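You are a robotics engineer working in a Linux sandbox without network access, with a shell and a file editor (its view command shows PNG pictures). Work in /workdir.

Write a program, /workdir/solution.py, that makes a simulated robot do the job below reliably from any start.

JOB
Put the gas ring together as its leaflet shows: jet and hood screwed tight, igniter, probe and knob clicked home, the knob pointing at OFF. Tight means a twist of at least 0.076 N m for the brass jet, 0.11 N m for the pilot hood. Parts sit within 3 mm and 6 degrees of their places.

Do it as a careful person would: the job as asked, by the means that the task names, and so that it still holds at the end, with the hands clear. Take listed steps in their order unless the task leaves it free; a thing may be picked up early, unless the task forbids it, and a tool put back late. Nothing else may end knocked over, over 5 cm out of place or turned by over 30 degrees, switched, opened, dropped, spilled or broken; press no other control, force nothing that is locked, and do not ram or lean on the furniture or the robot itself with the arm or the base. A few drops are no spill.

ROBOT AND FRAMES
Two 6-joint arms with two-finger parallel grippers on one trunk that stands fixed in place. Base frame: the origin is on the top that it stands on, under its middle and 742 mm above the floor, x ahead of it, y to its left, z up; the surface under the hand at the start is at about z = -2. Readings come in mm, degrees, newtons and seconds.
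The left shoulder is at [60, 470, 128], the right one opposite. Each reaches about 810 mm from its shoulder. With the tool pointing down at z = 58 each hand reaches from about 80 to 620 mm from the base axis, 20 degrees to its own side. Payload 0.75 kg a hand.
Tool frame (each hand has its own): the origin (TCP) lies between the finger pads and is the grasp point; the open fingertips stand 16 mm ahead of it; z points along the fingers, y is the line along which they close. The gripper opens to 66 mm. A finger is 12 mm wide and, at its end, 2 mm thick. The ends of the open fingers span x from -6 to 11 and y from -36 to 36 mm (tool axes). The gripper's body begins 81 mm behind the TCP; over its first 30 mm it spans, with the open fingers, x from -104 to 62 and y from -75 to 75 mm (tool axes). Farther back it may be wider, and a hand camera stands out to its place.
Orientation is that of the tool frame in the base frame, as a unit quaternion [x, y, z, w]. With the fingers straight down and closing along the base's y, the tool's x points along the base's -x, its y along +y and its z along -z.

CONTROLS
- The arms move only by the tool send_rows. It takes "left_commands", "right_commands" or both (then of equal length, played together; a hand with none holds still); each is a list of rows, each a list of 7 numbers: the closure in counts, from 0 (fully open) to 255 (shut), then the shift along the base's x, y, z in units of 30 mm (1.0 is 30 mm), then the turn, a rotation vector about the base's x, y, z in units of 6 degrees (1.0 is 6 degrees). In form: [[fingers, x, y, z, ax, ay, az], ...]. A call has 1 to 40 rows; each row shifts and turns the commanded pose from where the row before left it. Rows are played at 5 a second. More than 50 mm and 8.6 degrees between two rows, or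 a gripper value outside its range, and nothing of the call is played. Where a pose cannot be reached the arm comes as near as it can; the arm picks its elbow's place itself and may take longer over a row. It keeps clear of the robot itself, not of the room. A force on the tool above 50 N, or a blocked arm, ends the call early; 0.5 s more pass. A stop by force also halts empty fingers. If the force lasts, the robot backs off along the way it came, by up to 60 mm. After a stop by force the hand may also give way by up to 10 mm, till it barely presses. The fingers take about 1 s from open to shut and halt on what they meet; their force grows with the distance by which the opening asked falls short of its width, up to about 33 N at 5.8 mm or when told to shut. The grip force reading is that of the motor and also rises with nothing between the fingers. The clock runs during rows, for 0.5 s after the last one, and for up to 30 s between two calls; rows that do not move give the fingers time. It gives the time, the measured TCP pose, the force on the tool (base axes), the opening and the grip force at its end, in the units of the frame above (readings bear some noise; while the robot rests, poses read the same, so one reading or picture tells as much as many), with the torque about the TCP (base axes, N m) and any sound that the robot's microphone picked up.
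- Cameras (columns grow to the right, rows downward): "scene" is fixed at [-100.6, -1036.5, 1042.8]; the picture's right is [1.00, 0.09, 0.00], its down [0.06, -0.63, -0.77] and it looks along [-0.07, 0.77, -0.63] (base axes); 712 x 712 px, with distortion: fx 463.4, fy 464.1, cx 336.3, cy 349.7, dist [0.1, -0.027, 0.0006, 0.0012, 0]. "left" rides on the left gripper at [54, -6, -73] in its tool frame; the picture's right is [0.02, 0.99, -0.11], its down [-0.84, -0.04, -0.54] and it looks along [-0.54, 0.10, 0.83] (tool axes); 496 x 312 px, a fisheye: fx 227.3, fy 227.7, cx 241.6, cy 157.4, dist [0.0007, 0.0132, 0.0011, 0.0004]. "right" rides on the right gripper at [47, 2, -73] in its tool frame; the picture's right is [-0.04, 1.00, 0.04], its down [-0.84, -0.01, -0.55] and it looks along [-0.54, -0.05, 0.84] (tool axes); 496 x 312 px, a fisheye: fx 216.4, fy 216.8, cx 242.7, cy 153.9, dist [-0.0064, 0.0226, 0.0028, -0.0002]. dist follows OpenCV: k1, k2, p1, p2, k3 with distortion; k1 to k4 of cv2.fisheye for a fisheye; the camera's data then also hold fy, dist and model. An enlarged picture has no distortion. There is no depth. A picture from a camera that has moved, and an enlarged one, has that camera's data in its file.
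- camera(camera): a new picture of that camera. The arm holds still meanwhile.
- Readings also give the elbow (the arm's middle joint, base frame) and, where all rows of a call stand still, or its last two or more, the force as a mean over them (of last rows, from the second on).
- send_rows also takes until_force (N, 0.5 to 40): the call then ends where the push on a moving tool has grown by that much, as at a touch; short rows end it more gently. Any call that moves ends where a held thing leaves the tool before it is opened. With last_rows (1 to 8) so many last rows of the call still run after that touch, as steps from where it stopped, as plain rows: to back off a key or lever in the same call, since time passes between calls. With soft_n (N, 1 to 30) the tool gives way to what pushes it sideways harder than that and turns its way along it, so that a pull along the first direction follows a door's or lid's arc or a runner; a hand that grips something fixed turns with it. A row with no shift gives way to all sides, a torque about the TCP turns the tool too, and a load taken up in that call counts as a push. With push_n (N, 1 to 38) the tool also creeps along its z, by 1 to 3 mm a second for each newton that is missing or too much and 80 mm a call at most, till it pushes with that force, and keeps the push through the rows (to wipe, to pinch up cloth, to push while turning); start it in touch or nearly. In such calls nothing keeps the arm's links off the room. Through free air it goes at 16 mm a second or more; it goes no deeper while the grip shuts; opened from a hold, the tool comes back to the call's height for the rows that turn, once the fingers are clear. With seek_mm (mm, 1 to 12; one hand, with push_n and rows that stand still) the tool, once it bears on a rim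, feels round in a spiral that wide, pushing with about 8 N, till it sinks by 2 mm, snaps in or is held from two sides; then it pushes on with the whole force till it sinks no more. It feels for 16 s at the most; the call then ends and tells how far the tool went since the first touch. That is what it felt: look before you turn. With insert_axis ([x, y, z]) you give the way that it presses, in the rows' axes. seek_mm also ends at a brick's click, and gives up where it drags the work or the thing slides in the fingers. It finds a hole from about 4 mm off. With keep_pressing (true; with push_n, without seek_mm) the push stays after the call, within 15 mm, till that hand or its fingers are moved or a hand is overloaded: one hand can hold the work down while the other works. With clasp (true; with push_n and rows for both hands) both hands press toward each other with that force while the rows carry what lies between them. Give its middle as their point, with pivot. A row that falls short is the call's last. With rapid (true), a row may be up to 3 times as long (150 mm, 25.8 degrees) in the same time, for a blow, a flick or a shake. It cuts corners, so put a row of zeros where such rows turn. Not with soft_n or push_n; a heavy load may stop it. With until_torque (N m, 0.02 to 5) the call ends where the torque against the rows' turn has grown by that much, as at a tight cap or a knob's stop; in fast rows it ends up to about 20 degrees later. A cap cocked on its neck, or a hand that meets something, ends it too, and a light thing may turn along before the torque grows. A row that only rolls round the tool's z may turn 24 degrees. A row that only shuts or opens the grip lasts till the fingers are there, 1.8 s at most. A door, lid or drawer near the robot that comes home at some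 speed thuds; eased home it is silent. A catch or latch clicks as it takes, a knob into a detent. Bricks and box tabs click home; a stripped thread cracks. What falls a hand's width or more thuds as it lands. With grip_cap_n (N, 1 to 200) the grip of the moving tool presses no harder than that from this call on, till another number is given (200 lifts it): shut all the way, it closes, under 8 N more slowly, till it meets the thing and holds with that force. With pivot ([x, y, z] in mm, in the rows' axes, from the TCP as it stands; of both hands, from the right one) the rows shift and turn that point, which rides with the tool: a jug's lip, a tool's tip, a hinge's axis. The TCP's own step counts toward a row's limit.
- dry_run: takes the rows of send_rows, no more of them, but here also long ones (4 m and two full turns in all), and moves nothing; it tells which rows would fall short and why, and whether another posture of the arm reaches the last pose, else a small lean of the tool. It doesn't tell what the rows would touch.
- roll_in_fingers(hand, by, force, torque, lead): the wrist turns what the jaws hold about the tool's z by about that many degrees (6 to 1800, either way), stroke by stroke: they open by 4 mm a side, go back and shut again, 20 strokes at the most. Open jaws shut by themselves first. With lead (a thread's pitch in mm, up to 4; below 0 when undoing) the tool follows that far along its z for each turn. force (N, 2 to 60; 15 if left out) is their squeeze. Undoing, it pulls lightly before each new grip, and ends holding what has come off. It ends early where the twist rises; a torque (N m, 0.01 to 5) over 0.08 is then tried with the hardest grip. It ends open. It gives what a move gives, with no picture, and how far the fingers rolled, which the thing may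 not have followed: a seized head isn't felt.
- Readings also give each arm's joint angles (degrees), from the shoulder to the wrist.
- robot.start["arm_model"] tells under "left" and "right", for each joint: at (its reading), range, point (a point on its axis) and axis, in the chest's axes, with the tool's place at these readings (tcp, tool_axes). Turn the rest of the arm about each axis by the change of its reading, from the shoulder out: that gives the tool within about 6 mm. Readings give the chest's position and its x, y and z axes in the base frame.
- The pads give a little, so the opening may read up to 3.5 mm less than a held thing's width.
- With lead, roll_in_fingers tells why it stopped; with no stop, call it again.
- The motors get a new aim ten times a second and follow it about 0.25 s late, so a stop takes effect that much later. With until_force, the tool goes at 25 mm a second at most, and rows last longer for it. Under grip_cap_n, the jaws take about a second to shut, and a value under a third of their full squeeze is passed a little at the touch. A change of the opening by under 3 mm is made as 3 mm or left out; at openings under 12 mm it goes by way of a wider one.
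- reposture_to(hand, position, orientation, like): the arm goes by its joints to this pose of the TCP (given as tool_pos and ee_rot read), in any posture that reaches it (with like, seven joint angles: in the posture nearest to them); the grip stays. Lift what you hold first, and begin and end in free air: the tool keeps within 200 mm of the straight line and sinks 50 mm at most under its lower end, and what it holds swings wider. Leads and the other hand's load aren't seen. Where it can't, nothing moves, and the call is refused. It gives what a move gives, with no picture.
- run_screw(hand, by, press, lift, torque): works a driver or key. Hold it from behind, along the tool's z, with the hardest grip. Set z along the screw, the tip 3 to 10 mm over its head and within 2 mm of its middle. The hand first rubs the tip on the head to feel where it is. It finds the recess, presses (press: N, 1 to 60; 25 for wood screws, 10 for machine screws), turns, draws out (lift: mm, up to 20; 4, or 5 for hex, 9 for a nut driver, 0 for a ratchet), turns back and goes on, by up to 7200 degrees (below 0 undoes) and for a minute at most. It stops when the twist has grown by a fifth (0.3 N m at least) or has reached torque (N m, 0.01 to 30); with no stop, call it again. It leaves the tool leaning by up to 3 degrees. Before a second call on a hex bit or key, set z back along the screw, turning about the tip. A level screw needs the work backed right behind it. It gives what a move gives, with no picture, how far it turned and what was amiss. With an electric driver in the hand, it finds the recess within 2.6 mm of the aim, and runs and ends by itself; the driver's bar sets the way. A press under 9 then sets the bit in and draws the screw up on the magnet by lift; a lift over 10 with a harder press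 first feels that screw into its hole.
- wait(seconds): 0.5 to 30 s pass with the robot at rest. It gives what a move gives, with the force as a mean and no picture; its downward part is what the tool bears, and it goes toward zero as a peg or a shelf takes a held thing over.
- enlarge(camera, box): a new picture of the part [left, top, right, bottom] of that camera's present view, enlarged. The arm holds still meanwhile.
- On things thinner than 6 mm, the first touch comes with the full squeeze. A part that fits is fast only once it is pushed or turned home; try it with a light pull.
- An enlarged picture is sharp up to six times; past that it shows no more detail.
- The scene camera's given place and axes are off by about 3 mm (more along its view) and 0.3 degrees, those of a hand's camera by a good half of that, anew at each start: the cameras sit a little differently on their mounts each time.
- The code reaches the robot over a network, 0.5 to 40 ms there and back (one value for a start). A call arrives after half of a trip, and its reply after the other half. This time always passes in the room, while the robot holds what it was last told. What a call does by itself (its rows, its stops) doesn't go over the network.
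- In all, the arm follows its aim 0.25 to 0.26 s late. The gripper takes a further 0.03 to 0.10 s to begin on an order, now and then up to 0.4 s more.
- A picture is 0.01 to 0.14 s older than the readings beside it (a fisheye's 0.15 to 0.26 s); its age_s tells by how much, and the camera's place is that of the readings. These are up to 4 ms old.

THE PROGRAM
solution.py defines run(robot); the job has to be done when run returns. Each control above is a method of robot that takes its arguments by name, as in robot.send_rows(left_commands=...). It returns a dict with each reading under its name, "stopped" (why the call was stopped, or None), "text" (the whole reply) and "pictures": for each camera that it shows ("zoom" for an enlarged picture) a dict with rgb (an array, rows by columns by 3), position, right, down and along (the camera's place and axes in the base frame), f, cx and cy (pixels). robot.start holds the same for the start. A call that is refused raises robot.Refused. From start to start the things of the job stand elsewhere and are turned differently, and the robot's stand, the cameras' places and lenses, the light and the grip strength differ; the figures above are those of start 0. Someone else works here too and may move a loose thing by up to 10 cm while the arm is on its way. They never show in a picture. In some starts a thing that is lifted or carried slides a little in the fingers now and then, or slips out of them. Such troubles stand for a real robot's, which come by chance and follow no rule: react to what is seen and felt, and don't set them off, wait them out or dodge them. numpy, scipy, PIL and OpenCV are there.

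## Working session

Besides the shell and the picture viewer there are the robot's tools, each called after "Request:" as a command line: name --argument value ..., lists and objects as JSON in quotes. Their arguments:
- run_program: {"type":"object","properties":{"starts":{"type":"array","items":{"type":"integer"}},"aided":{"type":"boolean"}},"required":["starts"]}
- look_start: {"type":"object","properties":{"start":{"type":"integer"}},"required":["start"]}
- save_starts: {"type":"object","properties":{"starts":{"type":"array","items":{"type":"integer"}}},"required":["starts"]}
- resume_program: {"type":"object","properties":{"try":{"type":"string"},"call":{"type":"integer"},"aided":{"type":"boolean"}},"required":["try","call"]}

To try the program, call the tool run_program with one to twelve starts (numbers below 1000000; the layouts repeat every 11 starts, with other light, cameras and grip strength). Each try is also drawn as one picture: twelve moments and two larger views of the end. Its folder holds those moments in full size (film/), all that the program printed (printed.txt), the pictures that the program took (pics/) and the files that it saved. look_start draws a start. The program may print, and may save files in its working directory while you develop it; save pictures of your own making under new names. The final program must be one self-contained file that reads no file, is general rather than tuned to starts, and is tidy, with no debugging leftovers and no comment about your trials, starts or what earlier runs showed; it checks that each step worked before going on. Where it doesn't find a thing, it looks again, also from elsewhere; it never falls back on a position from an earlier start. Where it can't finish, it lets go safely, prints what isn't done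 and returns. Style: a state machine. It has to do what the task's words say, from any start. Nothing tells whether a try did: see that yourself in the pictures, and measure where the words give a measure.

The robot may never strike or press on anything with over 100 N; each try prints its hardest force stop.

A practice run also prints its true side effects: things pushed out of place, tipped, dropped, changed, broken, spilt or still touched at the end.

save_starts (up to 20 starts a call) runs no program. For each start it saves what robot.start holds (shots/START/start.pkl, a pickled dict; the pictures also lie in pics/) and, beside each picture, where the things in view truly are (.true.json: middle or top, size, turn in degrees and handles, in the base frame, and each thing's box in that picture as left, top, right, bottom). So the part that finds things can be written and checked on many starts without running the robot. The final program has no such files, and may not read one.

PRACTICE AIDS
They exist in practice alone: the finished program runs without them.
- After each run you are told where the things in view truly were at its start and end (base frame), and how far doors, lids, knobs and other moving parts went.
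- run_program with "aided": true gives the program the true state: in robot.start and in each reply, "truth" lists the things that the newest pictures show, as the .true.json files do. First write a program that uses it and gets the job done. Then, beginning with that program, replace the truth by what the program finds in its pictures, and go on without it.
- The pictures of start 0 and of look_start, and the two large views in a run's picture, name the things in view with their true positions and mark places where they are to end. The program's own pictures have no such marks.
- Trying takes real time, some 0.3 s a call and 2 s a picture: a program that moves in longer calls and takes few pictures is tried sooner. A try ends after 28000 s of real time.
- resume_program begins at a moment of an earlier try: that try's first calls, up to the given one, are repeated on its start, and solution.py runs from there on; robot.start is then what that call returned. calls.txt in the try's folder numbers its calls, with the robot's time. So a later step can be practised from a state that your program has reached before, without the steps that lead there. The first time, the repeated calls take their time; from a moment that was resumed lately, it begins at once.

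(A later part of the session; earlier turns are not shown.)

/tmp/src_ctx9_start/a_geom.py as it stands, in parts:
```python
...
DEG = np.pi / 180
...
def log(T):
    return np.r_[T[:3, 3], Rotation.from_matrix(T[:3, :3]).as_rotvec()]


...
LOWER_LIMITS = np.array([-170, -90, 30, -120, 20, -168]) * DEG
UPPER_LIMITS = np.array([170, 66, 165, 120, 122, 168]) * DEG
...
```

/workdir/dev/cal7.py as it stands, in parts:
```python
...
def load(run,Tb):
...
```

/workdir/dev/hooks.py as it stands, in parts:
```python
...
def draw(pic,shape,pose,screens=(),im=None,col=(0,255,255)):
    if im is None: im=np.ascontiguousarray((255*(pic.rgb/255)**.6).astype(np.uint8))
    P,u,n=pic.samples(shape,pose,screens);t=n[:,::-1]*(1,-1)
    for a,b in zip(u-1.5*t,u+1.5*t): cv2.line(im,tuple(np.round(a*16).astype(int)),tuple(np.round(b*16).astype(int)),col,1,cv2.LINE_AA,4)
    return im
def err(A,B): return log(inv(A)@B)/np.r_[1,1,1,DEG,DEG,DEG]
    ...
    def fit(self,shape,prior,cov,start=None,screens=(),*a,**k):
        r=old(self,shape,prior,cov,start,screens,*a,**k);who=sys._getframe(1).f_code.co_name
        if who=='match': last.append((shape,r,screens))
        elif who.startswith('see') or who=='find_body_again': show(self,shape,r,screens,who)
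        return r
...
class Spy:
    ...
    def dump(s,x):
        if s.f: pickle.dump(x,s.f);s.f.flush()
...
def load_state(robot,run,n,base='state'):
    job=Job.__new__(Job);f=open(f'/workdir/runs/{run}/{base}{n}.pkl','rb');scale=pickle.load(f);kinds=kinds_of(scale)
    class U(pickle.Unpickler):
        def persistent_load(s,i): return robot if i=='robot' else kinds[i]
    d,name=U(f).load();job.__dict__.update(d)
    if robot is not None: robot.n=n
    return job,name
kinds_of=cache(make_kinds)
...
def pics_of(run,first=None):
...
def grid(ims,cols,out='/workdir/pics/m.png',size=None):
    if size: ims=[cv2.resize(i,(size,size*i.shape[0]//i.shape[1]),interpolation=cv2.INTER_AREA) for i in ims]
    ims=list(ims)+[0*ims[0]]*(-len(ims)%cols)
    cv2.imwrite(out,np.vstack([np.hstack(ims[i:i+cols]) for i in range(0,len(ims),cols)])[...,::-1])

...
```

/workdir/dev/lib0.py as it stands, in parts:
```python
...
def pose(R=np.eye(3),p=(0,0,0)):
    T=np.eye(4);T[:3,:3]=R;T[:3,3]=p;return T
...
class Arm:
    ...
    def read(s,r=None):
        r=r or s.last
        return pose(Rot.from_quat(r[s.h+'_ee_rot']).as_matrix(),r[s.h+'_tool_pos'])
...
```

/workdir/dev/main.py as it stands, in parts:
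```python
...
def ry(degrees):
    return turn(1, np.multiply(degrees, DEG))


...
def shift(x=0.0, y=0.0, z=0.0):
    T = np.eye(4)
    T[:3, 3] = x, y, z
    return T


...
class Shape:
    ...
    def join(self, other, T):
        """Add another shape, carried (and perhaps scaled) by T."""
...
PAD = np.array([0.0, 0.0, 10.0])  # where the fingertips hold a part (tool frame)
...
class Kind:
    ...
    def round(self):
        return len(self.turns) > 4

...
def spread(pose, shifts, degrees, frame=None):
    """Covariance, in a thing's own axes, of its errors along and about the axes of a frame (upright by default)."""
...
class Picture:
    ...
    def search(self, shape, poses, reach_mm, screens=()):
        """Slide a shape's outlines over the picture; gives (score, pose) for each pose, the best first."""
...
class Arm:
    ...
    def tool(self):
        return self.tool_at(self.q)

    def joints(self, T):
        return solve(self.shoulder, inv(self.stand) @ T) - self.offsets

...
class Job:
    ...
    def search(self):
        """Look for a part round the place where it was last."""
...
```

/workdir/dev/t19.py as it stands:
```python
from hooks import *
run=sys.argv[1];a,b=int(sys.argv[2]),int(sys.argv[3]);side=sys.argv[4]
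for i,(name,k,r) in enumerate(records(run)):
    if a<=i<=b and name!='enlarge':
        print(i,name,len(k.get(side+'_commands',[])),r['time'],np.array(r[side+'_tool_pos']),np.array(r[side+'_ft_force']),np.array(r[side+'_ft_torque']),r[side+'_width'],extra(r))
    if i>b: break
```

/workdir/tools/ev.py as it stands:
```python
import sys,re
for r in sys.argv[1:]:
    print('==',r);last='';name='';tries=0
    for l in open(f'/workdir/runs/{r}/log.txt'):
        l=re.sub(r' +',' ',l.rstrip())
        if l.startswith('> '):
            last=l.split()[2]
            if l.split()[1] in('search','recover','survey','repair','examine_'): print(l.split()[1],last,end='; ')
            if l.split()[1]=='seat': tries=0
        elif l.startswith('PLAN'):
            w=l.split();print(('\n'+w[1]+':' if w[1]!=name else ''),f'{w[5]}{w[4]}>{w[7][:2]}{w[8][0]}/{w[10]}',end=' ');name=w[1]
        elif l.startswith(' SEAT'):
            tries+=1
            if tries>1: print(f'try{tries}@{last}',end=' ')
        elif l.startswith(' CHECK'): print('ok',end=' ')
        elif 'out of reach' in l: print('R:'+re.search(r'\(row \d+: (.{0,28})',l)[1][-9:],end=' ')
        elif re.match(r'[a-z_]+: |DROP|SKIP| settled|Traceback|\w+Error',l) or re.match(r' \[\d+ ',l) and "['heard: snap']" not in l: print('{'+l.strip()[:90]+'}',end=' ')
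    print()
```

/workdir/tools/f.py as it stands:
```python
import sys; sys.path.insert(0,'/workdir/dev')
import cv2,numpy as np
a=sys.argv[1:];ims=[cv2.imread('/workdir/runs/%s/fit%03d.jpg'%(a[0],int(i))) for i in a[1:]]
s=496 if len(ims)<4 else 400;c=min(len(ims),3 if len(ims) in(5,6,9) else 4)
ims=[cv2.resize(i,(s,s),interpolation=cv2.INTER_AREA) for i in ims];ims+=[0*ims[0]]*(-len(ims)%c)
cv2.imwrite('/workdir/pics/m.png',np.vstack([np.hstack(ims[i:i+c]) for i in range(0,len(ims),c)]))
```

View /workdir/runs/038_start41/film.png

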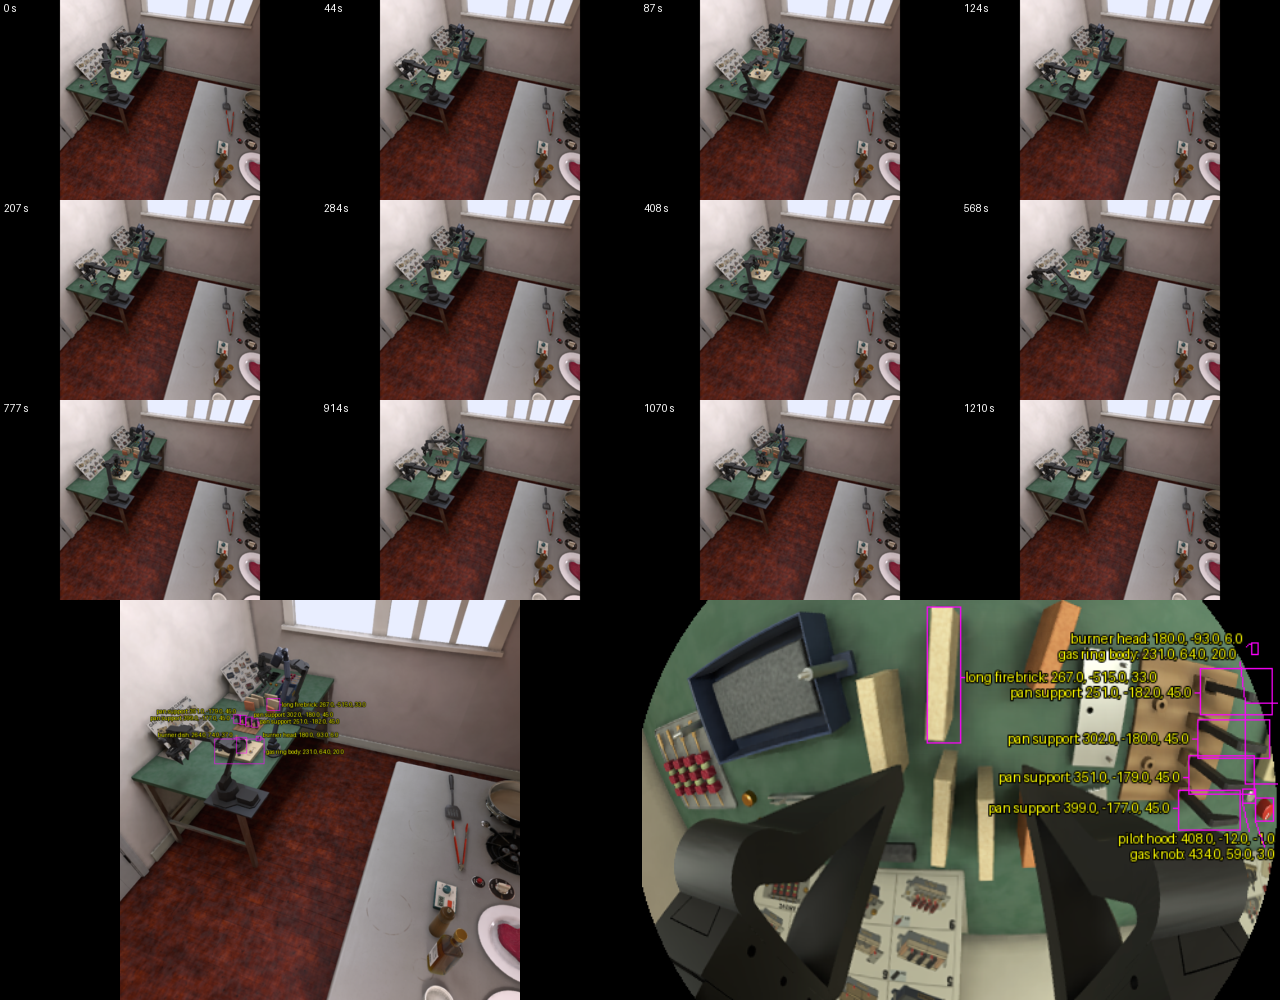

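```bash
cd /workdir && python3 tools/ev.py 038_start4{2,3,4,5,6,7,8,9} 038_start51 | grep -E '^==|\{|try|search|recover|survey [1-9]' | cut -c1-330; cat > dev/t28.py <<'E'
# gather pictures of held supports and of support checks
import sys,glob; sys.path.insert(0,'/workdir/dev')
from hooks import *
import copy
out=[]
for run in [os.path.basename(d) for d in sorted(glob.glob('runs/038_start*'))]:
    if run.endswith('50'): continue
    for n,state,job,p in pics_of(run):
        if job.part is not None and job.part.kind.name=='support' and state in('seat','check','take','set_down'):
            a=copy.copy(p.arm);a.lens=None;a.mounts_read=[];p.arm=a
            p.rgb=cv2.imencode('.png',p.rgb)[1]
            sc=job.scene
            out.append(dict(run=run,n=n,state=state,p=p,grasp=job.grasp if job.grasp is not None else job.move.intent,scale=sc.scale,body=sc.body,mounted=dict(sc.mounted),holders=sc.holders,seat=job.move.seat))
    print(run,len(out))
pickle.dump(out,open('runs/sup2.pkl','wb'))
E
time python3 dev/t28.py | tail -1
```

```text
== 038_start42
== 038_start43
support: R6.7>14F/10  L0.0>13T/0 ok  R6.4>14F/8  L0.0>12T/0 ok  R11.0>11T/39 ok  R1.1>14T/8 {lift: the support has jammed in its socket}  R2.2>14T/8 ok 
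== 038_start44
knob: L4.5>15T/10  L3.9>15T/10 {take: the fingers missed the knob}  L4.6>15T/10 ok 
== 038_start45
hood: L0.4>10T/1 search 911; {settled hood 0.7 [352.22 252.33 -0.66] [-0. 0. 1.] 0.5}  L0.4>10T/0  L1.9>10T/0  L0.0>10T/1  L0.0>10T/0  L0.8>10T/0 ok 
== 038_start46
collar: L1.5>3T/0 try2@509 ok 
hood: L7.5>10T/0 {take: the fingers missed the hood}  L10.1>10T/0  L0.0>10T/1  L0.8>10T/0  L0.8>10T/0 ok 
== 038_start47
support: R6.8>12F/8  L0.0>11T/0 ok  R6.9>12F/2  L0.0>14T/0 ok  R12.4>12F/2  R2.4>13T/10 try2@1481 ok  R0.3>12T/2 ok 
== 038_start48
head: L1.5>9T/1 ok  L0.4>6T/1 {take: the fingers missed the head}  L1.3>6T/10 search 845; {settled head 0.7 [412.35 117.46 3.25] [-0. 0.01 1. ] -0.3}  L0.4>6T/0 ok  L1.3>7T/10 ok  L4.3>8T/20 ok 
== 038_start49
jet: L0.4>0T/0 {seat: the body is not where it was} recover 184; {seat: the body is not where it was} recover 200;  L0.4>0T/0  L0.9>0T/2  L0.9>0T/2  L0.9>0T/2 ok 
== 038_start51
038_start51 326
real	0m12.747s
user	0m9.079s
sys	0m2.929s
```

```bash
cd /workdir && for s in 40 44 46 48; do echo == $s; grep -B7 -A6 'fingers missed' runs/038_start$s/log.txt | sed -e 's/  */ /g' | cut -c1-140; done; echo == 49;  grep -B7 -A9 'not where it was' runs/038_start49/log.txt | sed -e 's/  */ /g' | cut -c1-140; echo == 40;  grep -B9 -A16 '^fasten: the left' runs/038_start40/log.txt | sed -e 's/  */ /g' | cut -c1-160
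```

```text
== 40
> plan 829 859.1 1810
PLAN head 8 cost 0.9 L to 8 True lean 0 [455.51 60.07 -5.6 ] [228.5 217.24 83.71]
> approach 829 859.1 1810
#89 part 0.7 1.0 [-0.74 -0. -0.05 -0.46 -0.05 0. ]
#90 part 0.7 1.0 [ 0.11 -0.02 0.02 -0.08 0.04 -0. ]
> take 836 868.4 1816
 at part 6.9 [ 0.13 2.78 -6.86 -1.05 0.02 0. ] [ 2.6 -4.3 1.6]
take: the fingers missed the head
> plan 857 884.5 1825
PLAN head 8 cost 1.4 L to 8 True lean 10 [454.89 59.95 -5.63] [228.5 217.24 83.71]
> approach 857 884.5 1825
#91 part 0.79 0.86 [ 0.22 0.4 -0.27 0.14 -0.08 0. ]
#92 part 0.76 0.79 [ 0.17 0.02 0.17 0.3 -0.03 -0. ]
> take 863 894.4 1832
== 44
> plan 1671 1585.1 2838
PLAN knob 15 cost 3.9 L to 15 True lean 10 [498.74 42.89 -0.74] [156.22 192.51 34.43]
> approach 1671 1585.1 2838
#173 part 0.77 0.93 [-0.24 -0.05 0.11 0.1 -0.06 0.07]
#174 part 0.75 1.0 [ 0.01 -0.09 -0.16 -0.03 -0.01 -0.02]
> take 1677 1590.7 2842
 at part 26.5 [ 4.28 0.1 -26.52 0.75 1.5 0. ] [ 3.2 -3.7 4.6]
take: the fingers missed the knob
> plan 1685 1597.0 2846
PLAN knob 15 cost 4.6 L to 15 True lean 10 [498.47 42.85 -0.79] [156.22 192.51 34.43]
> approach 1685 1597.0 2846
#175 part 0.78 1.0 [ 0.14 0.51 -0.22 -0.18 -0.32 -0.01]
#176 part 0.77 1.0 [-0.27 -0.21 0.01 0.01 -0.05 -0.03]
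> take 1692 1606.5 2853
== 46
> plan 895 900.3 1890
PLAN hood 10 cost 7.5 L to 10 True lean 0 [ 85.83 33.96 -11.08] [252.49 63.99 91.86]
> approach 895 900.3 1890
#97 part 0.72 1.0 [-0.52 -0.09 1.02 -0.12 0.2 -0. ]
#98 part 0.71 0.79 [ 0.13 0.19 -0.03 -0.16 0.2 0. ]
> take 903 917.3 1901
 at part 5.2 [ 0.03 1.13 -5.22 0.06 -0.01 0.36] [-0.5 -1.6 3.1]
take: the fingers missed the hood
> plan 922 931.5 1909
PLAN hood 10 cost 10.1 L to 10 True lean 0 [ 85.44 34.06 -10.09] [252.49 63.99 91.86]
> approach 922 931.5 1909
#99 part 0.64 0.93 [-0.14 0.38 0.63 0.1 0.17 0. ]
#100 part 0.58 0.86 [ 0.16 0.03 -0.01 -0.31 0.16 -0. ]
> take 930 949.2 1919
== 48
> plan 819 812.9 1854
PLAN head 6 cost 0.4 L to 6 True lean 1 [459.1 161.75 -6.01] [223.07 137.43 82.96]
> approach 819 812.9 1855
#78 part 0.74 1.0 [-0.48 0.85 0.03 -0.54 0.21 -0. ]
#79 part 0.69 1.0 [ 0.16 -0.27 -0.51 -0.17 -0.01 0. ]
> take 826 826.4 1863
 at part -0.8 [ 0.49 0.05 0.81 -0.12 0.09 -0.1 ] [ 2.1 -2.2 3.8]
take: the fingers missed the head
> plan 841 838.5 1870
PLAN head 6 cost 1.3 L to 6 True lean 10 [458.77 162.33 -6.48] [223.07 137.43 82.96]
> approach 841 838.5 1871
#80 part 0.0 0.0 [ 8.63 12.46 -0.05 -0. 0. -0. ]
> search 845 842.3 1873
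> take_stock 867 859.2 1889
== 49
#3 held 0.74 16.3 [ 0.14 0.29 -0.44 -0.18 -0.15 -0. ]
> lift 176 220.1 1062
> carry 180 223.0 1065
> seat 181 228.4 1070
#4 held 0.74 16.3 [-0.17 -0. 0.23 0.18 -0.13 0. ]
#5 body 0.11 [ 5.65 -6.39 0.09 -0. -0. -0.35]
#6 body 0.12 [ 6.4 -29.78 0.26 0. -0. 12.24]
seat: the body is not where it was
> recover 184 229.4 1074
 guess [1.78 0.35 0. ] [617.43 242.96 -25.43]
 guess [1.61 0.38 1. ] [490.5 189.49 47.87]
#7 body again 0.26 [ 40.76 -24.72 -0.21 -0. 0.02 2.68]
 guess [1.41 0.48 1. ] [301.31 93.48 -6.66]
 guess [1.4 0.39 0. ] [620.29 2.14 -18.75]
#8 body again 0.48 [ 54.34 -20.82 -0.65 0.04 0.02 -0.07]
 guess [2.16 0.33 0. ] [705.15 209.63 -31.32]
 guess [1.86 0.36 0. ] [647.62 66.67 -71.04]
#9 body again 0.2 [16.96 -7.43 0.35 0.01 -0.01 12.56]
> carry 194 262.6 1213
> seat 197 284.6 1232
#10 held 0.76 16.3 [-0.03 -0.03 0.1 0.03 0.07 0. ]
#11 body 0.11 [ 5.55 -4.79 0.07 -0. 0. -0.49]
#12 body 0.12 [ 6.06 -29.97 0.17 -0. -0.01 12.66]
seat: the body is not where it was
> recover 200 285.6 1235
 guess [1.75 0.41 1. ] [551.09 145.99 17.54]
 guess [1.55 0.38 1. ] [489.54 190.56 48.46]
#13 body again 0.28 [ 30.88 272.59 0.15 -0.02 0.01 -133.78]
 guess [1.6 0.2 1. ] [431.08 87.43 24.08]
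 guess [1.51 0.49 1. ] [300.21 95.04 -4.77]
#14 body again 0.48 [ 55. -21.09 -0.05 -0. 0. -0.07]
 guess [1.59 0.52 1. ] [300.62 95.31 -5.23]
 guess [1.52 0.29 1. ] [416.12 -58.06 29.38]
== 40
> take 1202 1245.0 2297
 at part -0.3 [-0.21 -0.18 0.35 0.04 -0.09 0.23] [ 0.8 -1.6 3.8]
#129 held 0.72 21.7 [ 0.19 0.03 -0.07 -0.26 -0.11 0. ]
> fasten 1212 1252.7 2305
 stiff -131 [0.04 0.19] 19 [ 1.23 -0.01 0.62 0. ] [ 0.9 -3.6 5.6]
 stiff -127 [0.04 0.22] 19 [ 1.59 -0.41 0.7 0. ] [-0.3 -2.8 4.6]
 tight? [0.22 0.2 0.17]
 stiff -123 [0.04 0.18] 22 [ 1.87 -0.43 0.52 0. ] [ 0.5 -3.5 5.3]
 [1221 send_rows] ['stopped in row 2 (left hand): the held thing left the tool; the commanded pose is now the measured one']
fasten: the left arm was stopped: stopped in row 2 (left hand): the held thing left the tool; the commanded pose is now the measured one
> recover 1221 1262.2 2333
> release 1221 1262.2 2333
> plan 1227 1267.1 2338
PLAN hood 10 cost 0.8 L to 10 True lean 0 [222.29 176.1 101.35] [225.7 177.3 99.7]
> approach 1227 1267.1 2338
#130 part 0.71 1.0 [ 2.86 0.88 1.37 0.23 -0.28 -0. ]
#131 part 0.73 0.93 [ 0.4 1.19 -3.21 -0.17 0.19 0. ]
> take 1233 1273.5 2343
 at part 0.4 [ 0.33 -0.21 -0.36 0.01 -0.14 -0.07] [ 0.4 -1.8 5. ]
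#132 held 0.71 21.3 [ 0.09 0. -0.25 -0.15 -0.27 0. ]
> fasten 1243 1280.8 2350
 stiff -129 [0.04 0.22] 19 [ 1.81 -0.36 0.29 0. ] [ 0.1 -1.5 3.2]
 tight? [0.22 0.19 0.17]
 stiff -124 [0.04 0.16] 19 [ 1.91 -0.36 0.37 0. ] [-0.4 -0.8 4.3]
 stiff -121 [0.04 0.12] 22 [ 2. -0.47 0.21 0. ] [ 0.4 -1.5 4.5]
 stiff -117 [0.04 0.1 ] 25 [ 2.76 -0.37 0.2 0. ] [-0.1 -1.7 4.9]
```

```bash
cd /workdir && cat > dev/t29.py <<'E'
import sys; sys.path.insert(0,'/workdir/dev')
from hooks import *
D=pickle.load(open('runs/sup2.pkl','rb'));ims=[]
for d in D:
    if d['run']=='038_start40' and d['n'] in(1585,1606,1639):
        p=d['p'];p.rgb=cv2.imdecode(p.rgb,1);kind=kinds_of(d['scale'])['support'];pads=p.tool@shift(*PAD)
        if d['n']==1585: g=d['grasp'];continue
        t=time.time()
        G=[shift(z=-sl)@pads@ry(sw)@shift(*-PAD)@inv(g) for sw in np.arange(-45,46,2.5) for sl in range(-8,33,4)]
        S=p.search(kind.shape,G,20);print(time.time()-t)
        F=[(s,p.fit(kind.shape,T,spread(T,(3,.7,3),(.6,2.5,.6),pads),None,(),9)) for s,T in S[:60]]
        order=np.argsort([-(f.score-.35)*f.samples for s,f in F])
        for k in order[:8]:
            s,f=F[k];print(d['n'],k,round(s,2),round(f.score,2),f.samples,err(inv(f.pose)@pads,g@shift(*PAD)),(inv(f.pose)@pads)[:3,3])
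        ims.append(draw(p,kind.shape,F[order[0]][1].pose))
grid(ims,2)
E
python3 dev/t29.py | sed -e 's/  */ /g'
```

```text
0.2249445915222168
1606 13 0.48 0.72 85 [-23.9 0.01 11.62 0.02 -13.26 0.2 ] [-0.38 -0.1 76.06]
1606 7 0.5 0.72 84 [-23.92 0.01 11.65 0.01 -13.26 0.15] [-0.36 -0.07 76.09]
1606 19 0.47 0.71 85 [-23.91 0.01 11.65 0.12 -13.27 0.17] [-0.35 -0.11 76.08]
1606 1 0.52 0.71 85 [-23.9 0.01 11.63 0.11 -13.27 0.18] [-0.36 -0.11 76.06]
1606 3 0.5 0.65 84 [-21.75 0.03 9.19 -0.13 -12.84 0.29] [-1.75 -0.1 73.04]
1606 12 0.48 0.64 83 [-22.54 -0.03 14.32 0. -17.16 0.13] [ 4.45 -0.02 75.83]
1606 14 0.48 0.64 83 [-22.57 -0.05 14.39 -0.14 -17.16 0.13] [ 4.5 0.05 75.88]
1606 42 0.43 0.63 84 [-24.77 -0.05 8.32 -0.93 -9.49 0.28] [-5.41 0.1 75.06]
0.22158551216125488
1639 26 0.45 0.76 85 [-24.99 0.81 3.58 -0.49 -29.59 -1.39] [-0.99 -0.17 74.73]
1639 59 0.43 0.76 84 [-25.01 0.81 3.63 -0.44 -29.61 -1.38] [-0.94 -0.18 74.76]
1639 57 0.43 0.76 84 [-25.01 0.81 3.62 -0.45 -29.6 -1.38] [-0.95 -0.18 74.75]
1639 11 0.47 0.76 84 [-25. 0.81 3.61 -0.45 -29.6 -1.38] [-0.97 -0.18 74.75]
1639 52 0.43 0.69 84 [-22.71 0.72 5.63 -0.57 -33.85 -1.36] [ 3.17 -0.14 72.69]
1639 54 0.43 0.69 84 [-22.71 0.72 5.63 -0.58 -33.84 -1.35] [ 3.16 -0.13 72.69]
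1639 1 0.55 0.67 84 [-27.88 0.98 -0.78 0.4 -22.56 -1.36] [-9.11 -0.37 75.87]
1639 2 0.53 0.66 85 [-27.81 0.98 -0.65 0.43 -22.77 -1.34] [-8.87 -0.38 75.87]
```

View /workdir/pics/m.png

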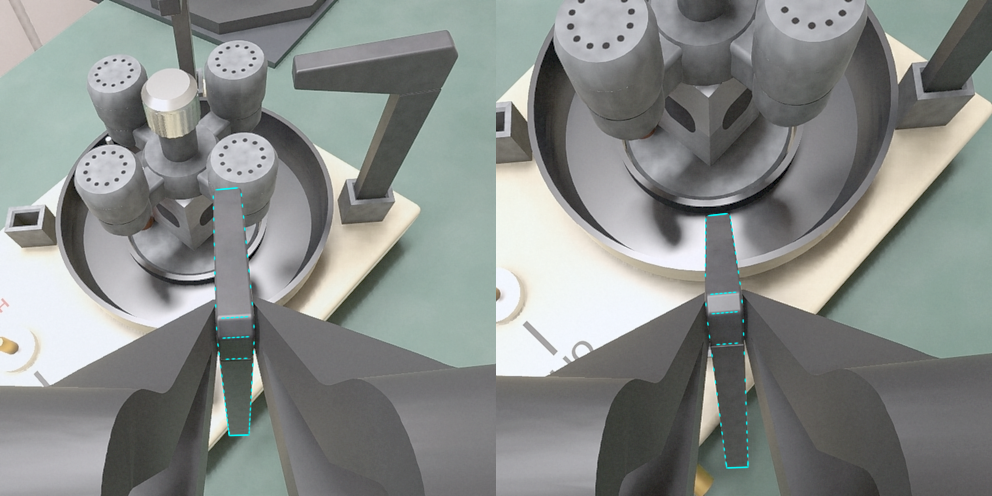

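```bash
cd /workdir && awk '/^> fasten 1243/{f=1} f' runs/038_start40/log.txt | head -32 | sed -e 's/  */ /g' | cut -c1-140; python3 dev/t19.py 038_start40 836 854 left | sed -e 's/  */ /g'| cut -c1-120; python3 dev/t19.py 038_start44 1672 1682 left | sed -e 's/  */ /g'| cut -c1-120; python3 dev/t19.py 038_start46 903 918 left | sed -e 's/  */ /g'| cut -c1-120; python3 tools/f.py 038_start49 7 8 9 13 14 15
```

```text
> fasten 1243 1280.8 2350
 stiff -129 [0.04 0.22] 19 [ 1.81 -0.36 0.29 0. ] [ 0.1 -1.5 3.2]
 tight? [0.22 0.19 0.17]
 stiff -124 [0.04 0.16] 19 [ 1.91 -0.36 0.37 0. ] [-0.4 -0.8 4.3]
 stiff -121 [0.04 0.12] 22 [ 2. -0.47 0.21 0. ] [ 0.4 -1.5 4.5]
 stiff -117 [0.04 0.1 ] 25 [ 2.76 -0.37 0.2 0. ] [-0.1 -1.7 4.9]
 stiff -113 [0.04 0.24] 28 [ 3.29 -0.38 0.27 0. ] [-1.4 0.3 2.6]
 tight? [0.24 0.18 0.26]
#133 body 0.53 [-0.01 -0.74 0.34 -0.02 -0.17 0.05]
 base 0.58 [-2.97 -0.27 -0.1 -0.01 -0.08 -5.12]
 skew -4.8 0.17109119189423158
#134 body 0.52 [ 0.22 0.16 -0.58 0.01 0. 0.06]
 base 0.61 [-0.53 -0.26 0.12 -0.02 -0.08 3.51]
 skew -1.3 -0.019802772936919535
#135 body 0.61 [ 0.06 0.07 -0.3 -0.01 -0.02 0.16]
 base 0.61 [-0.27 0.08 0.13 -0.02 -0.08 0.93]
 skew -0.3 3.0691447910070404e-05
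> release 1260 1295.1 2396
> check 1265 1300.3 2403
#136 body 0.58 [ 0.24 -0. -0.47 -0.05 0.56 0.31]
 base 0.64 [ 1.26 0.14 0.07 -0.01 -0.01 -0.15]
#137 part 0.7 1.0 [ 0.17 -0.59 0.78 0.19 -0.41 0. ]
 CHECK hood [0.62 0.78 0.45 0. ] [-0.97 0.49]
> plan 1268 1301.4 2405
PLAN support 13 cost 9.1 R to 14 False lean 8 [ 391.16 -163.84 3.04] [145.84 112.25 27.32]
> approach 1268 1301.4 2406
#138 part 0.74 1.0 [-0.1 -2.23 1.46 -1.32 0.36 0.21]
#139 part 0.73 1.0 [ 0.32 -0.15 0.1 -0.03 -0.07 0.02]
> take 1276 1317.1 2416
 at part -0.1 [-0.13 -0.01 0.14 0.15 -0.06 -0.15] [1.5 0.1 2.9]
#140 held 0.73 8.9 [ 0.16 0.18 0.12 -0.02 -0.51 0.06]
> lift 1286 1324.5 2421
837 send_rows 1 869.3 [455.5 55.4 33. ] [ 15.4 -16.1 1. ] [0.15 0.19 0. ] 42.6 []
838 send_rows 1 870.1 [456.2 55.5 26.4] [ 14.3 -15.9 -0.6] [0.11 0.2 0.01] 42.6 []
839 send_rows 1 870.8 [456. 55.7 24. ] [10.6 -9.9 -1.1] [ 0.09 0.2 -0.01] 42.6 []
840 send_rows 1 871.6 [456.1 55.5 24. ] [ 2.5 -2.5 -1.7] [0.12 0.2 0.01] 42.6 []
841 send_rows 1 872.3 [457. 54.5 24.2] [ 5.4 -4.7 -0.7] [ 0.14 0.23 -0.01] 42.6 []
842 send_rows 1 873.1 [457.9 54.2 22.5] [ 11.5 -11.9 0.6] [0.15 0.19 0.03] 42.6 []
843 send_rows 1 873.8 [456.8 55. 18.8] [ 11.2 -12.7 -0.3] [ 0.17 0.17 -0.02] 42.6 []
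844 send_rows 1 874.6 [455.9 54.3 18.3] [-1.6 1.3 -3. ] [-0.15 -0.21 0.01] 42.6 []
845 send_rows 1 875.3 [455.9 54.3 18.3] [ 3.4 -3.8 -0.8] [0.11 0.05 0. ] 42.6 []
846 send_rows 1 876.1 [456.2 54.5 18.3] [ 3.5 -3.3 1.9] [0.06 0.16 0.03] 42.6 []
847 send_rows 1 876.8 [456.2 54.6 18.3] [-7.7 8.3 -0.9] [0.01 0.11 0.01] 42.6 []
848 send_rows 1 877.6 [457.8 53. 22.9] [-13.1 13.9 -1. ] [-0.21 -0.16 -0.04] 42.6 []
849 send_rows 1 878.3 [458.3 52.6 22.6] [ 2.6 -4.3 1.6] [ 0.17 0.24 -0.02] 42.6 []
850 send_rows 1 879.1 [458.2 52.6 22. ] [ 4.8 -5.5 2.5] [ 0.16 0.21 -0.02] 42.6 []
851 send_rows 1 879.8 [456. 55.1 23. ] [-9.3 9.2 -2.7] [-0.18 -0.11 -0.02] 42.6 []
852 send_rows 1 880.6 [456.4 54.8 32.8] [-8. 8.9 -3.2] [-0.19 -0.12 -0.01] 42.6 []
853 send_rows 1 881.3 [456. 55.5 35.7] [-5.3 4.7 -4.2] [-0.16 -0.16 0. ] 42.6 []
854 send_rows 1 882.1 [457. 53.9 45.5] [-4.1 3.3 -5.1] [-0.2 -0.14 -0.01] 42.6 []
1672 send_rows 5 1587.2 [492.4 51.3 51.6] [ 17.4 -15.3 1.2] [ 0.16 0.21 -0.07] 51.6 []
1673 wait 0 1588.2 [492.4 51.3 51.6] [ 17.8 -15.2 1.3] [ 0.07 0.2 -0.02] 51.6 []
1675 send_rows 2 1589.7 [492.5 50.3 51.5] [ 16. -14. 0.5] [ 0.08 0.19 -0.02] 51.6 []
1676 wait 0 1590.7 [492.5 50.3 51.5] [ 16.2 -13.6 1.1] [ 0.11 0.2 -0.04] 51.6 []
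1678 send_rows 1 1591.9 [494.6 46.9 52.2] [ 7.9 -7.9 1.1] [ 0.15 0.08 -0.04] 51.6 []
1679 send_rows 1 1592.7 [494. 45.7 46. ] [ 7.8 -6.1 2.6] [ 0.12 0.13 -0.06] 51.6 []
1680 send_rows 1 1593.4 [494.3 44.3 44.6] [ 3.2 -3.7 4.6] [ 0.2 0.13 -0.01] 51.6 []
1681 send_rows 1 1594.1 [493.4 44.5 40. ] [-2.2 3.4 1.2] [-0.01 -0.08 0.04] 51.6 []
1682 send_rows 1 1594.8 [492.8 45.8 51.3] [-2. 0.6 -4.3] [-0.12 -0.18 0.03] 51.6 []
904 send_rows 1 918.1 [83.4 30.4 32.4] [-0.1 -1.5 3.5] [0.22 0.06 0.03] 38.1 []
905 send_rows 1 918.9 [82.6 30.2 23.9] [ 0.3 -1.4 3.3] [ 0.21 -0.04 0.03] 38.1 []
906 send_rows 1 919.6 [82.6 30.9 17.7] [0. 0.9 2.5] [0.25 0.03 0.01] 38.1 []
907 send_rows 1 920.3 [82.6 30.4 14.9] [-1.1 1.9 3.8] [0.21 0.03 0. ] 38.1 []
908 send_rows 1 921.1 [82.7 30.4 14.9] [-0.2 2. 2.9] [0.25 0.06 0.03] 38.1 []
909 send_rows 1 921.8 [82.7 30.4 14.9] [-1.1 2.7 2.1] [0.24 0.03 0.03] 38.1 []
910 send_rows 1 922.5 [83. 28.7 14.8] [-0.6 -2.6 3.1] [0.24 0.02 0.03] 38.1 []
911 send_rows 1 923.2 [83. 28.7 14.7] [ 0.1 -1.5 2.9] [0.2 0.03 0.01] 38.1 []
912 send_rows 1 924.0 [83. 28.7 14.7] [ 0. -1.9 3.1] [0.21 0.09 0. ] 38.1 []
913 send_rows 1 924.7 [83. 28.7 14.7] [ 0.6 -1.7 2.8] [0.22 0.06 0.06] 38.1 []
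914 send_rows 1 925.5 [83. 28.7 14.7] [-0.5 -2.1 3.1] [0.24 0.03 0.02] 38.1 []
915 send_rows 1 926.2 [83. 28.7 14.7] [-0.4 -2. 2.6] [0.19 0.03 0.04] 38.1 []
916 send_rows 1 926.9 [83. 28.7 14.7] [ 0.3 -1.6 3.2] [0.2 0.06 0.04] 38.1 []
917 send_rows 1 927.6 [83. 28.7 14.7] [-0.3 -2. 2.7] [0.2 0.04 0.05] 38.1 []
918 send_rows 1 928.4 [83. 28.7 14.7] [ 0.3 -2.5 2.9] [0.24 0.06 0.05] 38.1 []
```

View /workdir/pics/m.png

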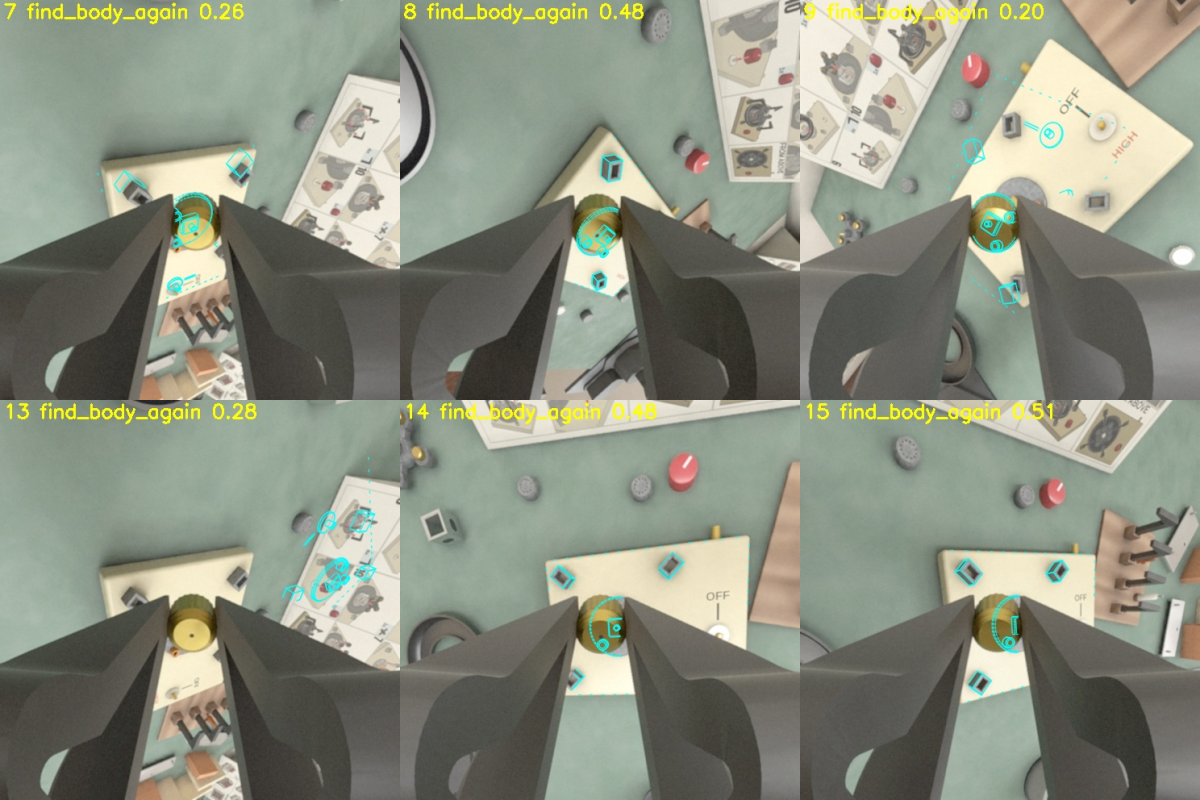

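```bash
cd /workdir && cat > tools/st.py <<'E'
import sys,re,glob,collections,numpy as np
np.set_printoptions(precision=2,suppress=True,linewidth=200)
D=collections.defaultdict(list)
for g in sys.argv[1:]:
  for f in sorted(glob.glob(f'/workdir/runs/{g}/log.txt')):
    name=state=''
    for l in open(f):
        if l.startswith('PLAN'): name=l.split()[1]
        elif l.startswith('> '): state=l.split()[1]
        m=re.search(r'#(\d+) +(held|part|body) ([\d.]+) +\[? ?([-\d.]+)',l)
        if m: D[name,m[2],state if m[2]=='part' else ''].append((float(m[3]),float(m[4]),f.split('/')[3][1:3]+'_'+f.split('start')[1].split('/')[0]+'#'+m[1]))
for k in sorted(D,key=lambda k:(k[1],k[2],k[0])):
    v=sorted(D[k]);s=np.array([x[0] for x in v])
    print(k,len(v),np.percentile(s,[5,25,50]),' '.join(f'{a}{"/%.1f"%b if k[1]=="part" else ""}:{c}' for a,b,c in v[:4]))
E
python3 tools/st.py '036_start3?' '038_start*'
```

```text
('collar', 'body', '') 41 [0.61 0.68 0.71] 0.56:38_49#56 0.6:38_40#51 0.61:36_39#58 0.64:36_32#44
('cross', 'body', '') 40 [0.62 0.66 0.69] 0.59:38_47#62 0.61:38_49#74 0.62:38_47#64 0.63:38_49#76
('dish', 'body', '') 40 [0.54 0.62 0.65] 0.51:38_41#51 0.54:36_37#166 0.54:38_44#56 0.55:36_35#48
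('head', 'body', '') 158 [0.58 0.62 0.65] 0.52:36_38#83 0.55:38_49#92 0.56:38_51#92 0.56:38_51#104
('hood', 'body', '') 97 [0.5  0.54 0.58] 0.43:38_44#120 0.45:38_44#121 0.48:38_48#192 0.49:38_42#118
('igniter', 'body', '') 40 [0.73 0.75 0.77] 0.72:38_48#26 0.73:38_40#30 0.73:38_48#28 0.73:38_44#26
('jet', 'body', '') 42 [0.7  0.74 0.76] 0.11:38_49#11 0.11:38_49#5 0.7:36_39#16 0.71:38_47#5
('knob', 'body', '') 53 [0.58 0.62 0.66] 0.55:36_32#170 0.55:36_32#172 0.58:38_47#178 0.58:36_34#238
('probe', 'body', '') 45 [0.69 0.71 0.72] 0.67:36_39#50 0.68:38_48#40 0.69:38_45#39 0.69:36_39#45
('support', 'body', '') 189 [0.55 0.63 0.67] 0.13:36_38#147 0.15:36_38#146 0.2:36_38#142 0.29:36_38#143
('collar', 'held', '') 62 [0.62 0.69 0.73] 0.59:38_51#44 0.6:38_48#44 0.61:36_36#43 0.62:38_49#55
('cross', 'held', '') 60 [0.56 0.59 0.61] 0.54:38_47#60 0.55:36_39#74 0.55:36_39#77 0.56:38_44#65
('dish', 'held', '') 140 [0.55 0.66 0.7 ] 0.46:38_46#49 0.47:38_46#50 0.47:38_41#47 0.48:38_46#47
('head', 'held', '') 244 [0.65 0.68 0.7 ] 0.56:36_36#92 0.57:38_44#97 0.57:38_44#99 0.57:38_41#168
('hood', 'held', '') 131 [0.66 0.69 0.7 ] 0.59:38_43#100 0.62:38_46#101 0.63:38_44#104 0.64:38_47#101
('igniter', 'held', '') 82 [0.58 0.61 0.63] 0.51:36_34#26 0.53:36_38#25 0.54:36_38#27 0.57:38_48#24
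('jet', 'held', '') 131 [0.7  0.73 0.74] 0.67:38_48#3 0.68:38_46#15 0.69:38_49#31 0.69:36_34#3
('knob', 'held', '') 76 [0.7  0.73 0.74] 0.56:38_43#177 0.68:38_43#175 0.69:38_43#174 0.7:36_34#237
('probe', 'held', '') 93 [0.64 0.67 0.69] 0.61:38_41#31 0.63:36_39#28 0.64:36_39#35 0.64:36_39#49
('support', 'held', '') 331 [0.58 0.65 0.7 ] 0.41:38_40#171 0.54:36_36#151 0.54:36_32#124 0.54:38_40#169
('collar', 'part', 'approach') 41 [0.64 0.7  0.74] 0.13/0.7:36_31#42 0.61/0.1:38_51#42 0.64/0.8:38_49#50 0.64/0.9:38_43#38
('cross', 'part', 'approach') 40 [0.55 0.57 0.58] 0.51/0.6:38_47#58 0.52/0.6:38_47#59 0.55/0.6:38_49#71 0.55/0.6:36_34#61
('dish', 'part', 'approach') 40 [0.65 0.74 0.76] 0.48/0.4:38_42#51 0.55/0.4:38_42#50 0.66/0.5:36_37#160 0.7/0.6:36_38#49
('head', 'part', 'approach') 200 [0.58 0.66 0.69] 0.0/0.0:38_48#80 0.04/0.0:36_34#69 0.55/1.0:38_41#176 0.56/0.8:38_41#188
('hood', 'part', 'approach') 179 [0.6  0.66 0.69] 0.0/0.0:38_45#101 0.53/0.5:38_43#103 0.56/1.0:38_51#110 0.57/1.0:38_48#178
('igniter', 'part', 'approach') 62 [0.61 0.64 0.67] 0.44/1.0:36_39#18 0.59/0.8:38_43#19 0.59/1.0:36_34#22 0.61/0.6:38_43#18
('jet', 'part', 'approach') 174 [0.62 0.66 0.69] 0.56/1.0:36_35#10 0.57/1.0:36_36#8 0.59/0.9:36_33#7 0.59/1.0:36_36#13
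('knob', 'part', 'approach') 57 [0.74 0.76 0.77] 0.64/0.8:38_43#178 0.73/0.9:36_37#272 0.74/0.9:38_49#182 0.74/0.9:38_48#237
('probe', 'part', 'approach') 66 [0.65 0.67 0.69] 0.62/0.9:36_33#31 0.63/1.0:38_45#30 0.64/0.9:36_39#47 0.65/0.9:36_36#31
('support', 'part', 'approach') 221 [0.57 0.64 0.7 ] 0.49/0.9:36_34#222 0.5/0.9:38_45#230 0.51/1.0:36_34#225 0.52/1.0:38_45#229
('collar', 'part', 'check') 20 [0.68 0.75 0.78] 0.68/0.5:36_36#45 0.68/0.6:38_47#45 0.72/0.4:36_35#41 0.75/0.3:38_40#52
('cross', 'part', 'check') 20 [0.56 0.58 0.59] 0.55/0.7:36_39#79 0.56/0.6:38_47#65 0.56/0.9:38_44#69 0.57/0.4:38_46#64
('dish', 'part', 'check') 20 [0.77 0.79 0.8 ] 0.75/0.5:38_48#61 0.77/0.6:36_33#61 0.77/0.6:38_44#61 0.77/0.6:38_47#57
('head', 'part', 'check') 79 [0.65 0.68 0.71] 0.59/1.0:38_44#101 0.61/1.0:36_31#166 0.61/1.0:38_47#73 0.63/1.0:36_33#101
('hood', 'part', 'check') 19 [0.61 0.66 0.67] 0.61/1.0:36_34#196 0.61/1.0:36_39#135 0.63/1.0:36_36#120 0.64/1.0:36_33#124
('igniter', 'part', 'check') 20 [0.54 0.6  0.61] 0.48/1.0:36_34#28 0.54/1.0:38_51#33 0.55/1.0:38_41#28 0.58/1.0:38_44#29
('jet', 'part', 'check') 20 [0.59 0.64 0.67] 0.58/1.0:38_47#17 0.59/1.0:38_48#17 0.62/0.9:36_37#127 0.62/0.9:36_39#17
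('knob', 'part', 'check') 18 [0.73 0.73 0.74] 0.71/0.8:38_48#249 0.73/0.8:36_37#284 0.73/0.8:36_39#190 0.73/0.9:36_32#175
('probe', 'part', 'check') 20 [0.63 0.64 0.67] 0.63/0.9:36_34#40 0.63/0.9:38_47#37 0.63/1.0:38_43#37 0.64/0.9:36_36#37
('support', 'part', 'check') 74 [0.55 0.62 0.68] 0.47/0.5:38_40#173 0.52/1.0:38_49#171 0.53/1.0:36_39#163 0.55/1.0:36_35#157
```

```bash
cd /workdir && cat src/a_geom.py; cat > dev/t30.py <<'E'
# takes: elbow angle against number of calls and error at the part
import sys,glob; sys.path.insert(0,'/workdir/dev')
from hooks import *
rows=[]
for d in sorted(glob.glob('runs/038_start*')+glob.glob('runs/036_start3?')):
    run=os.path.basename(d);L=open(d+'/log.txt').read().split('\n')
    for i,l in enumerate(L):
        if l.startswith('> take ') and 'at part' in L[i+1]:
            n=int(l.split()[2]);job,_=load_state(None,run,n);a=job.arm
            q=a.joints(job.part.pose@job.move.intent)/DEG
            m=int(next(x for x in L[i+1:] if x.startswith('> ')).split()[2])
            v=[float(x) for x in re.findall(r'-?\d+\.\d*',L[i+1])]
            rows.append((q[2],m-n,v[0],norm(v[1:3]),norm(v[7:9]),run[4:],n,job.part.kind.name))
rows.sort()
print(LOWER_LIMITS/DEG,UPPER_LIMITS/DEG,len(rows))
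for r in rows[:32]: print(np.array(r[:5]),*r[5:])
E
python3 dev/t30.py
```

```text
"""Assemble the gas ring with two soft arms.

The program is a state machine (class Job).  It rests on four layers:
models of the parts, edge-based vision that fits these models to pictures,
arms that calibrate themselves against the gas ring's body, and a planner
that picks grasps and paths on a height map of the table.
Lengths are in mm, angles in radians unless a name says otherwise.
"""
import itertools
from collections import Counter, namedtuple
from contextlib import suppress
from functools import cache, cached_property, partial
from operator import attrgetter

import cv2
import numpy as np
from numpy.linalg import inv, norm
from scipy import ndimage
from scipy.optimize import least_squares
from scipy.spatial import ConvexHull
from scipy.spatial.transform import Rotation

DEG = np.pi / 180
UP = np.array([0.0, 0.0, 1.0])


class Trouble(Exception):
    """A step did not work out."""


# ---------------------------------------------------------------- geometry

def turn(axis, angle):
    """Poses (4 x 4) turned about axis 0, 1 or 2; angle may be an array."""
    T = np.zeros(np.shape(angle) + (4, 4)) + np.eye(4)
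    i, j = (axis + 1) % 3, (axis + 2) % 3
    T[..., i, i] = T[..., j, j] = np.cos(angle)
    T[..., j, i] = np.sin(angle)
    T[..., i, j] = -T[..., j, i]
    return T


def rx(degrees):
    return turn(0, np.multiply(degrees, DEG))


def ry(degrees):
    return turn(1, np.multiply(degrees, DEG))


def rz(degrees):
    return turn(2, np.multiply(degrees, DEG))


def shift(x=0.0, y=0.0, z=0.0):
    T = np.eye(4)
    T[:3, 3] = x, y, z
    return T


def exp(x):
    """The pose for a shift and a rotation vector."""
    T = shift(*x[:3])
    T[:3, :3] = cv2.Rodrigues(np.array(x[3:], float))[0]
    return T


def log(T):
    return np.r_[T[:3, 3], Rotation.from_matrix(T[:3, :3]).as_rotvec()]


def apply(T, points):
    """Points (n x 3) carried by one pose or by a stack of poses."""
    return np.asarray(points) @ np.swapaxes(T[..., :3, :3], -1, -2) + T[..., None, :3, 3]


def angle_deg(a, b):
    return np.arccos(np.clip(np.sum(a * b, -1), -1, 1)) / DEG


def level(T):
    """The pose set upright."""
    return shift(*T[:3, 3]) @ turn(2, np.arctan2(T[1, 0], T[0, 0]))


WORLD = np.eye(4)
DOWN = ry(180)

# -------------------------------------------------------------- kinematics

UPPER_ARM = (59.55, 0.0, 300.0)
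FOREARM = 300.0
HAND = 199.72
LOWER_LIMITS = np.array([-170, -90, 30, -120, 20, -168]) * DEG
UPPER_LIMITS = np.array([170, 66, 165, 120, 122, 168]) * DEG


def links(shoulder, q):
    """Elbow frame and tool pose for joint angles q (..., 6)."""
    q = np.moveaxis(np.asarray(q), -1, 0)
    elbow = shift(*shoulder) @ turn(2, q[0]) @ turn(1, q[1]) @ shift(*UPPER_ARM) @ turn(1, q[2] - np.pi / 2)
    wrist = elbow @ shift(FOREARM) @ turn(0, q[3]) @ turn(1, q[4]) @ turn(0, q[5])
    return elbow, wrist @ shift(HAND) @ ry(90)


def solve(shoulder, T):
    """Joint angles (elbow up) for tool poses; a pose out of reach gives a straight elbow."""
    w = T[..., :3, 3] - HAND * T[..., :3, 2] - shoulder
    a, b, d = norm(UPPER_ARM), FOREARM, norm(w, axis=-1)
    kink = np.arctan2(UPPER_ARM[0], UPPER_ARM[2])
    q0 = np.arctan2(w[..., 1], w[..., 0])
    q1 = np.arccos(w[..., 2] / d) - kink - np.arccos(np.clip((a * a + d * d - b * b) / (2 * a * d), -1, 1))
    q2 = kink + np.arccos(np.clip((d * d - a * a - b * b) / (2 * a * b), -1, 1))
    M = turn(1, np.pi / 2 - q1 - q2) @ turn(2, -q0) @ T @ ry(-90)
    return np.stack([q0, q1, q2, np.arctan2(M[..., 1, 0], -M[..., 2, 0]),
                     np.arccos(np.clip(M[..., 0, 0], -1, 1)), np.arctan2(M[..., 0, 1], M[..., 0, 2])], -1)


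def jacobian(shoulder, q):
    """Shift and turn of the tool (base axes) for each joint."""
    T = links(shoulder, q)[1]
    D = (links(shoulder, q + 1e-6 * np.eye(6))[1] - T) / 1e-6
    W = D[:, :3, :3] @ T[:3, :3].T
    return np.vstack([D[:, :3, 3].T, W[:, 2, 1], W[:, 0, 2], W[:, 1, 0]])
[-170.  -90.   30. -120.   20. -168.] [170.  66. 165. 120. 122. 168.] 530
[37.35 11.   -1.8   0.83 18.72] start45 397 igniter
[38.37 11.   -0.    0.34  1.66] start48 1000 head
[38.78 14.   -0.3   0.97  9.79] start34 411 igniter
[39.45  8.   26.5   4.28  4.89] start44 1677 knob
[39.61 17.   -0.9   1.23 19.38] start33 1618 knob
[40.34 15.   -0.1   1.2  18.48] start37 1199 support
[41.48 16.    0.3   0.34 16.62] start39 1018 head
[41.85 20.   -0.3   1.14 13.8 ] start34 1419 support
[42.39  8.   -1.5   0.96 21.25] start42 833 head
[43.07  9.   -0.5   1.5  19.66] start44 1692 knob
[43.19 11.    0.1   0.96  5.47] start45 1462 support
[43.33 10.   -2.4   0.8   3.11] start41 812 head
[43.48 15.   -0.1   0.59  3.62] start49 859 head
[43.82 10.   -0.4   0.61 16.83] start43 1652 knob
[43.96 15.    0.    1.19 17.82] start32 1491 knob
[44.08 10.   -0.6   0.44 11.88] start51 1697 knob
[44.57 21.   -1.    0.52  1.43] start41 174 jet
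[45.82 15.    0.3   1.99  6.44] start39 967 head
[45.97 11.   -0.1   1.29  6.62] start41 947 head
[46.13 17.   -0.6   0.18  9.85] start39 1668 knob
[46.35 11.   -0.    1.29  1.92] start43 1579 support
[46.38 11.   -0.3   0.86  3.97] start51 869 head
[46.58 16.   -0.3   0.77 16.91] start38 917 head
[46.64 21.    6.9   2.78  5.02] start40 836 head
[47.04 11.   -1.2   0.95 10.84] start45 1325 support
[48.28 11.   -0.5   0.79 13.  ] start41 863 head
[48.97 15.    0.2   1.04 15.91] start31 935 head
[49.1   9.   -0.9   0.46 16.07] start43 1529 support
[49.13 17.   -2.7   1.07  6.75] start34 1289 support
[49.7  10.   -0.5   0.81 15.87] start42 889 head
[50.12 11.   -3.    1.82 15.76] start42 1554 knob
[50.63 23.    0.4   0.44 14.67] start38 751 head
```

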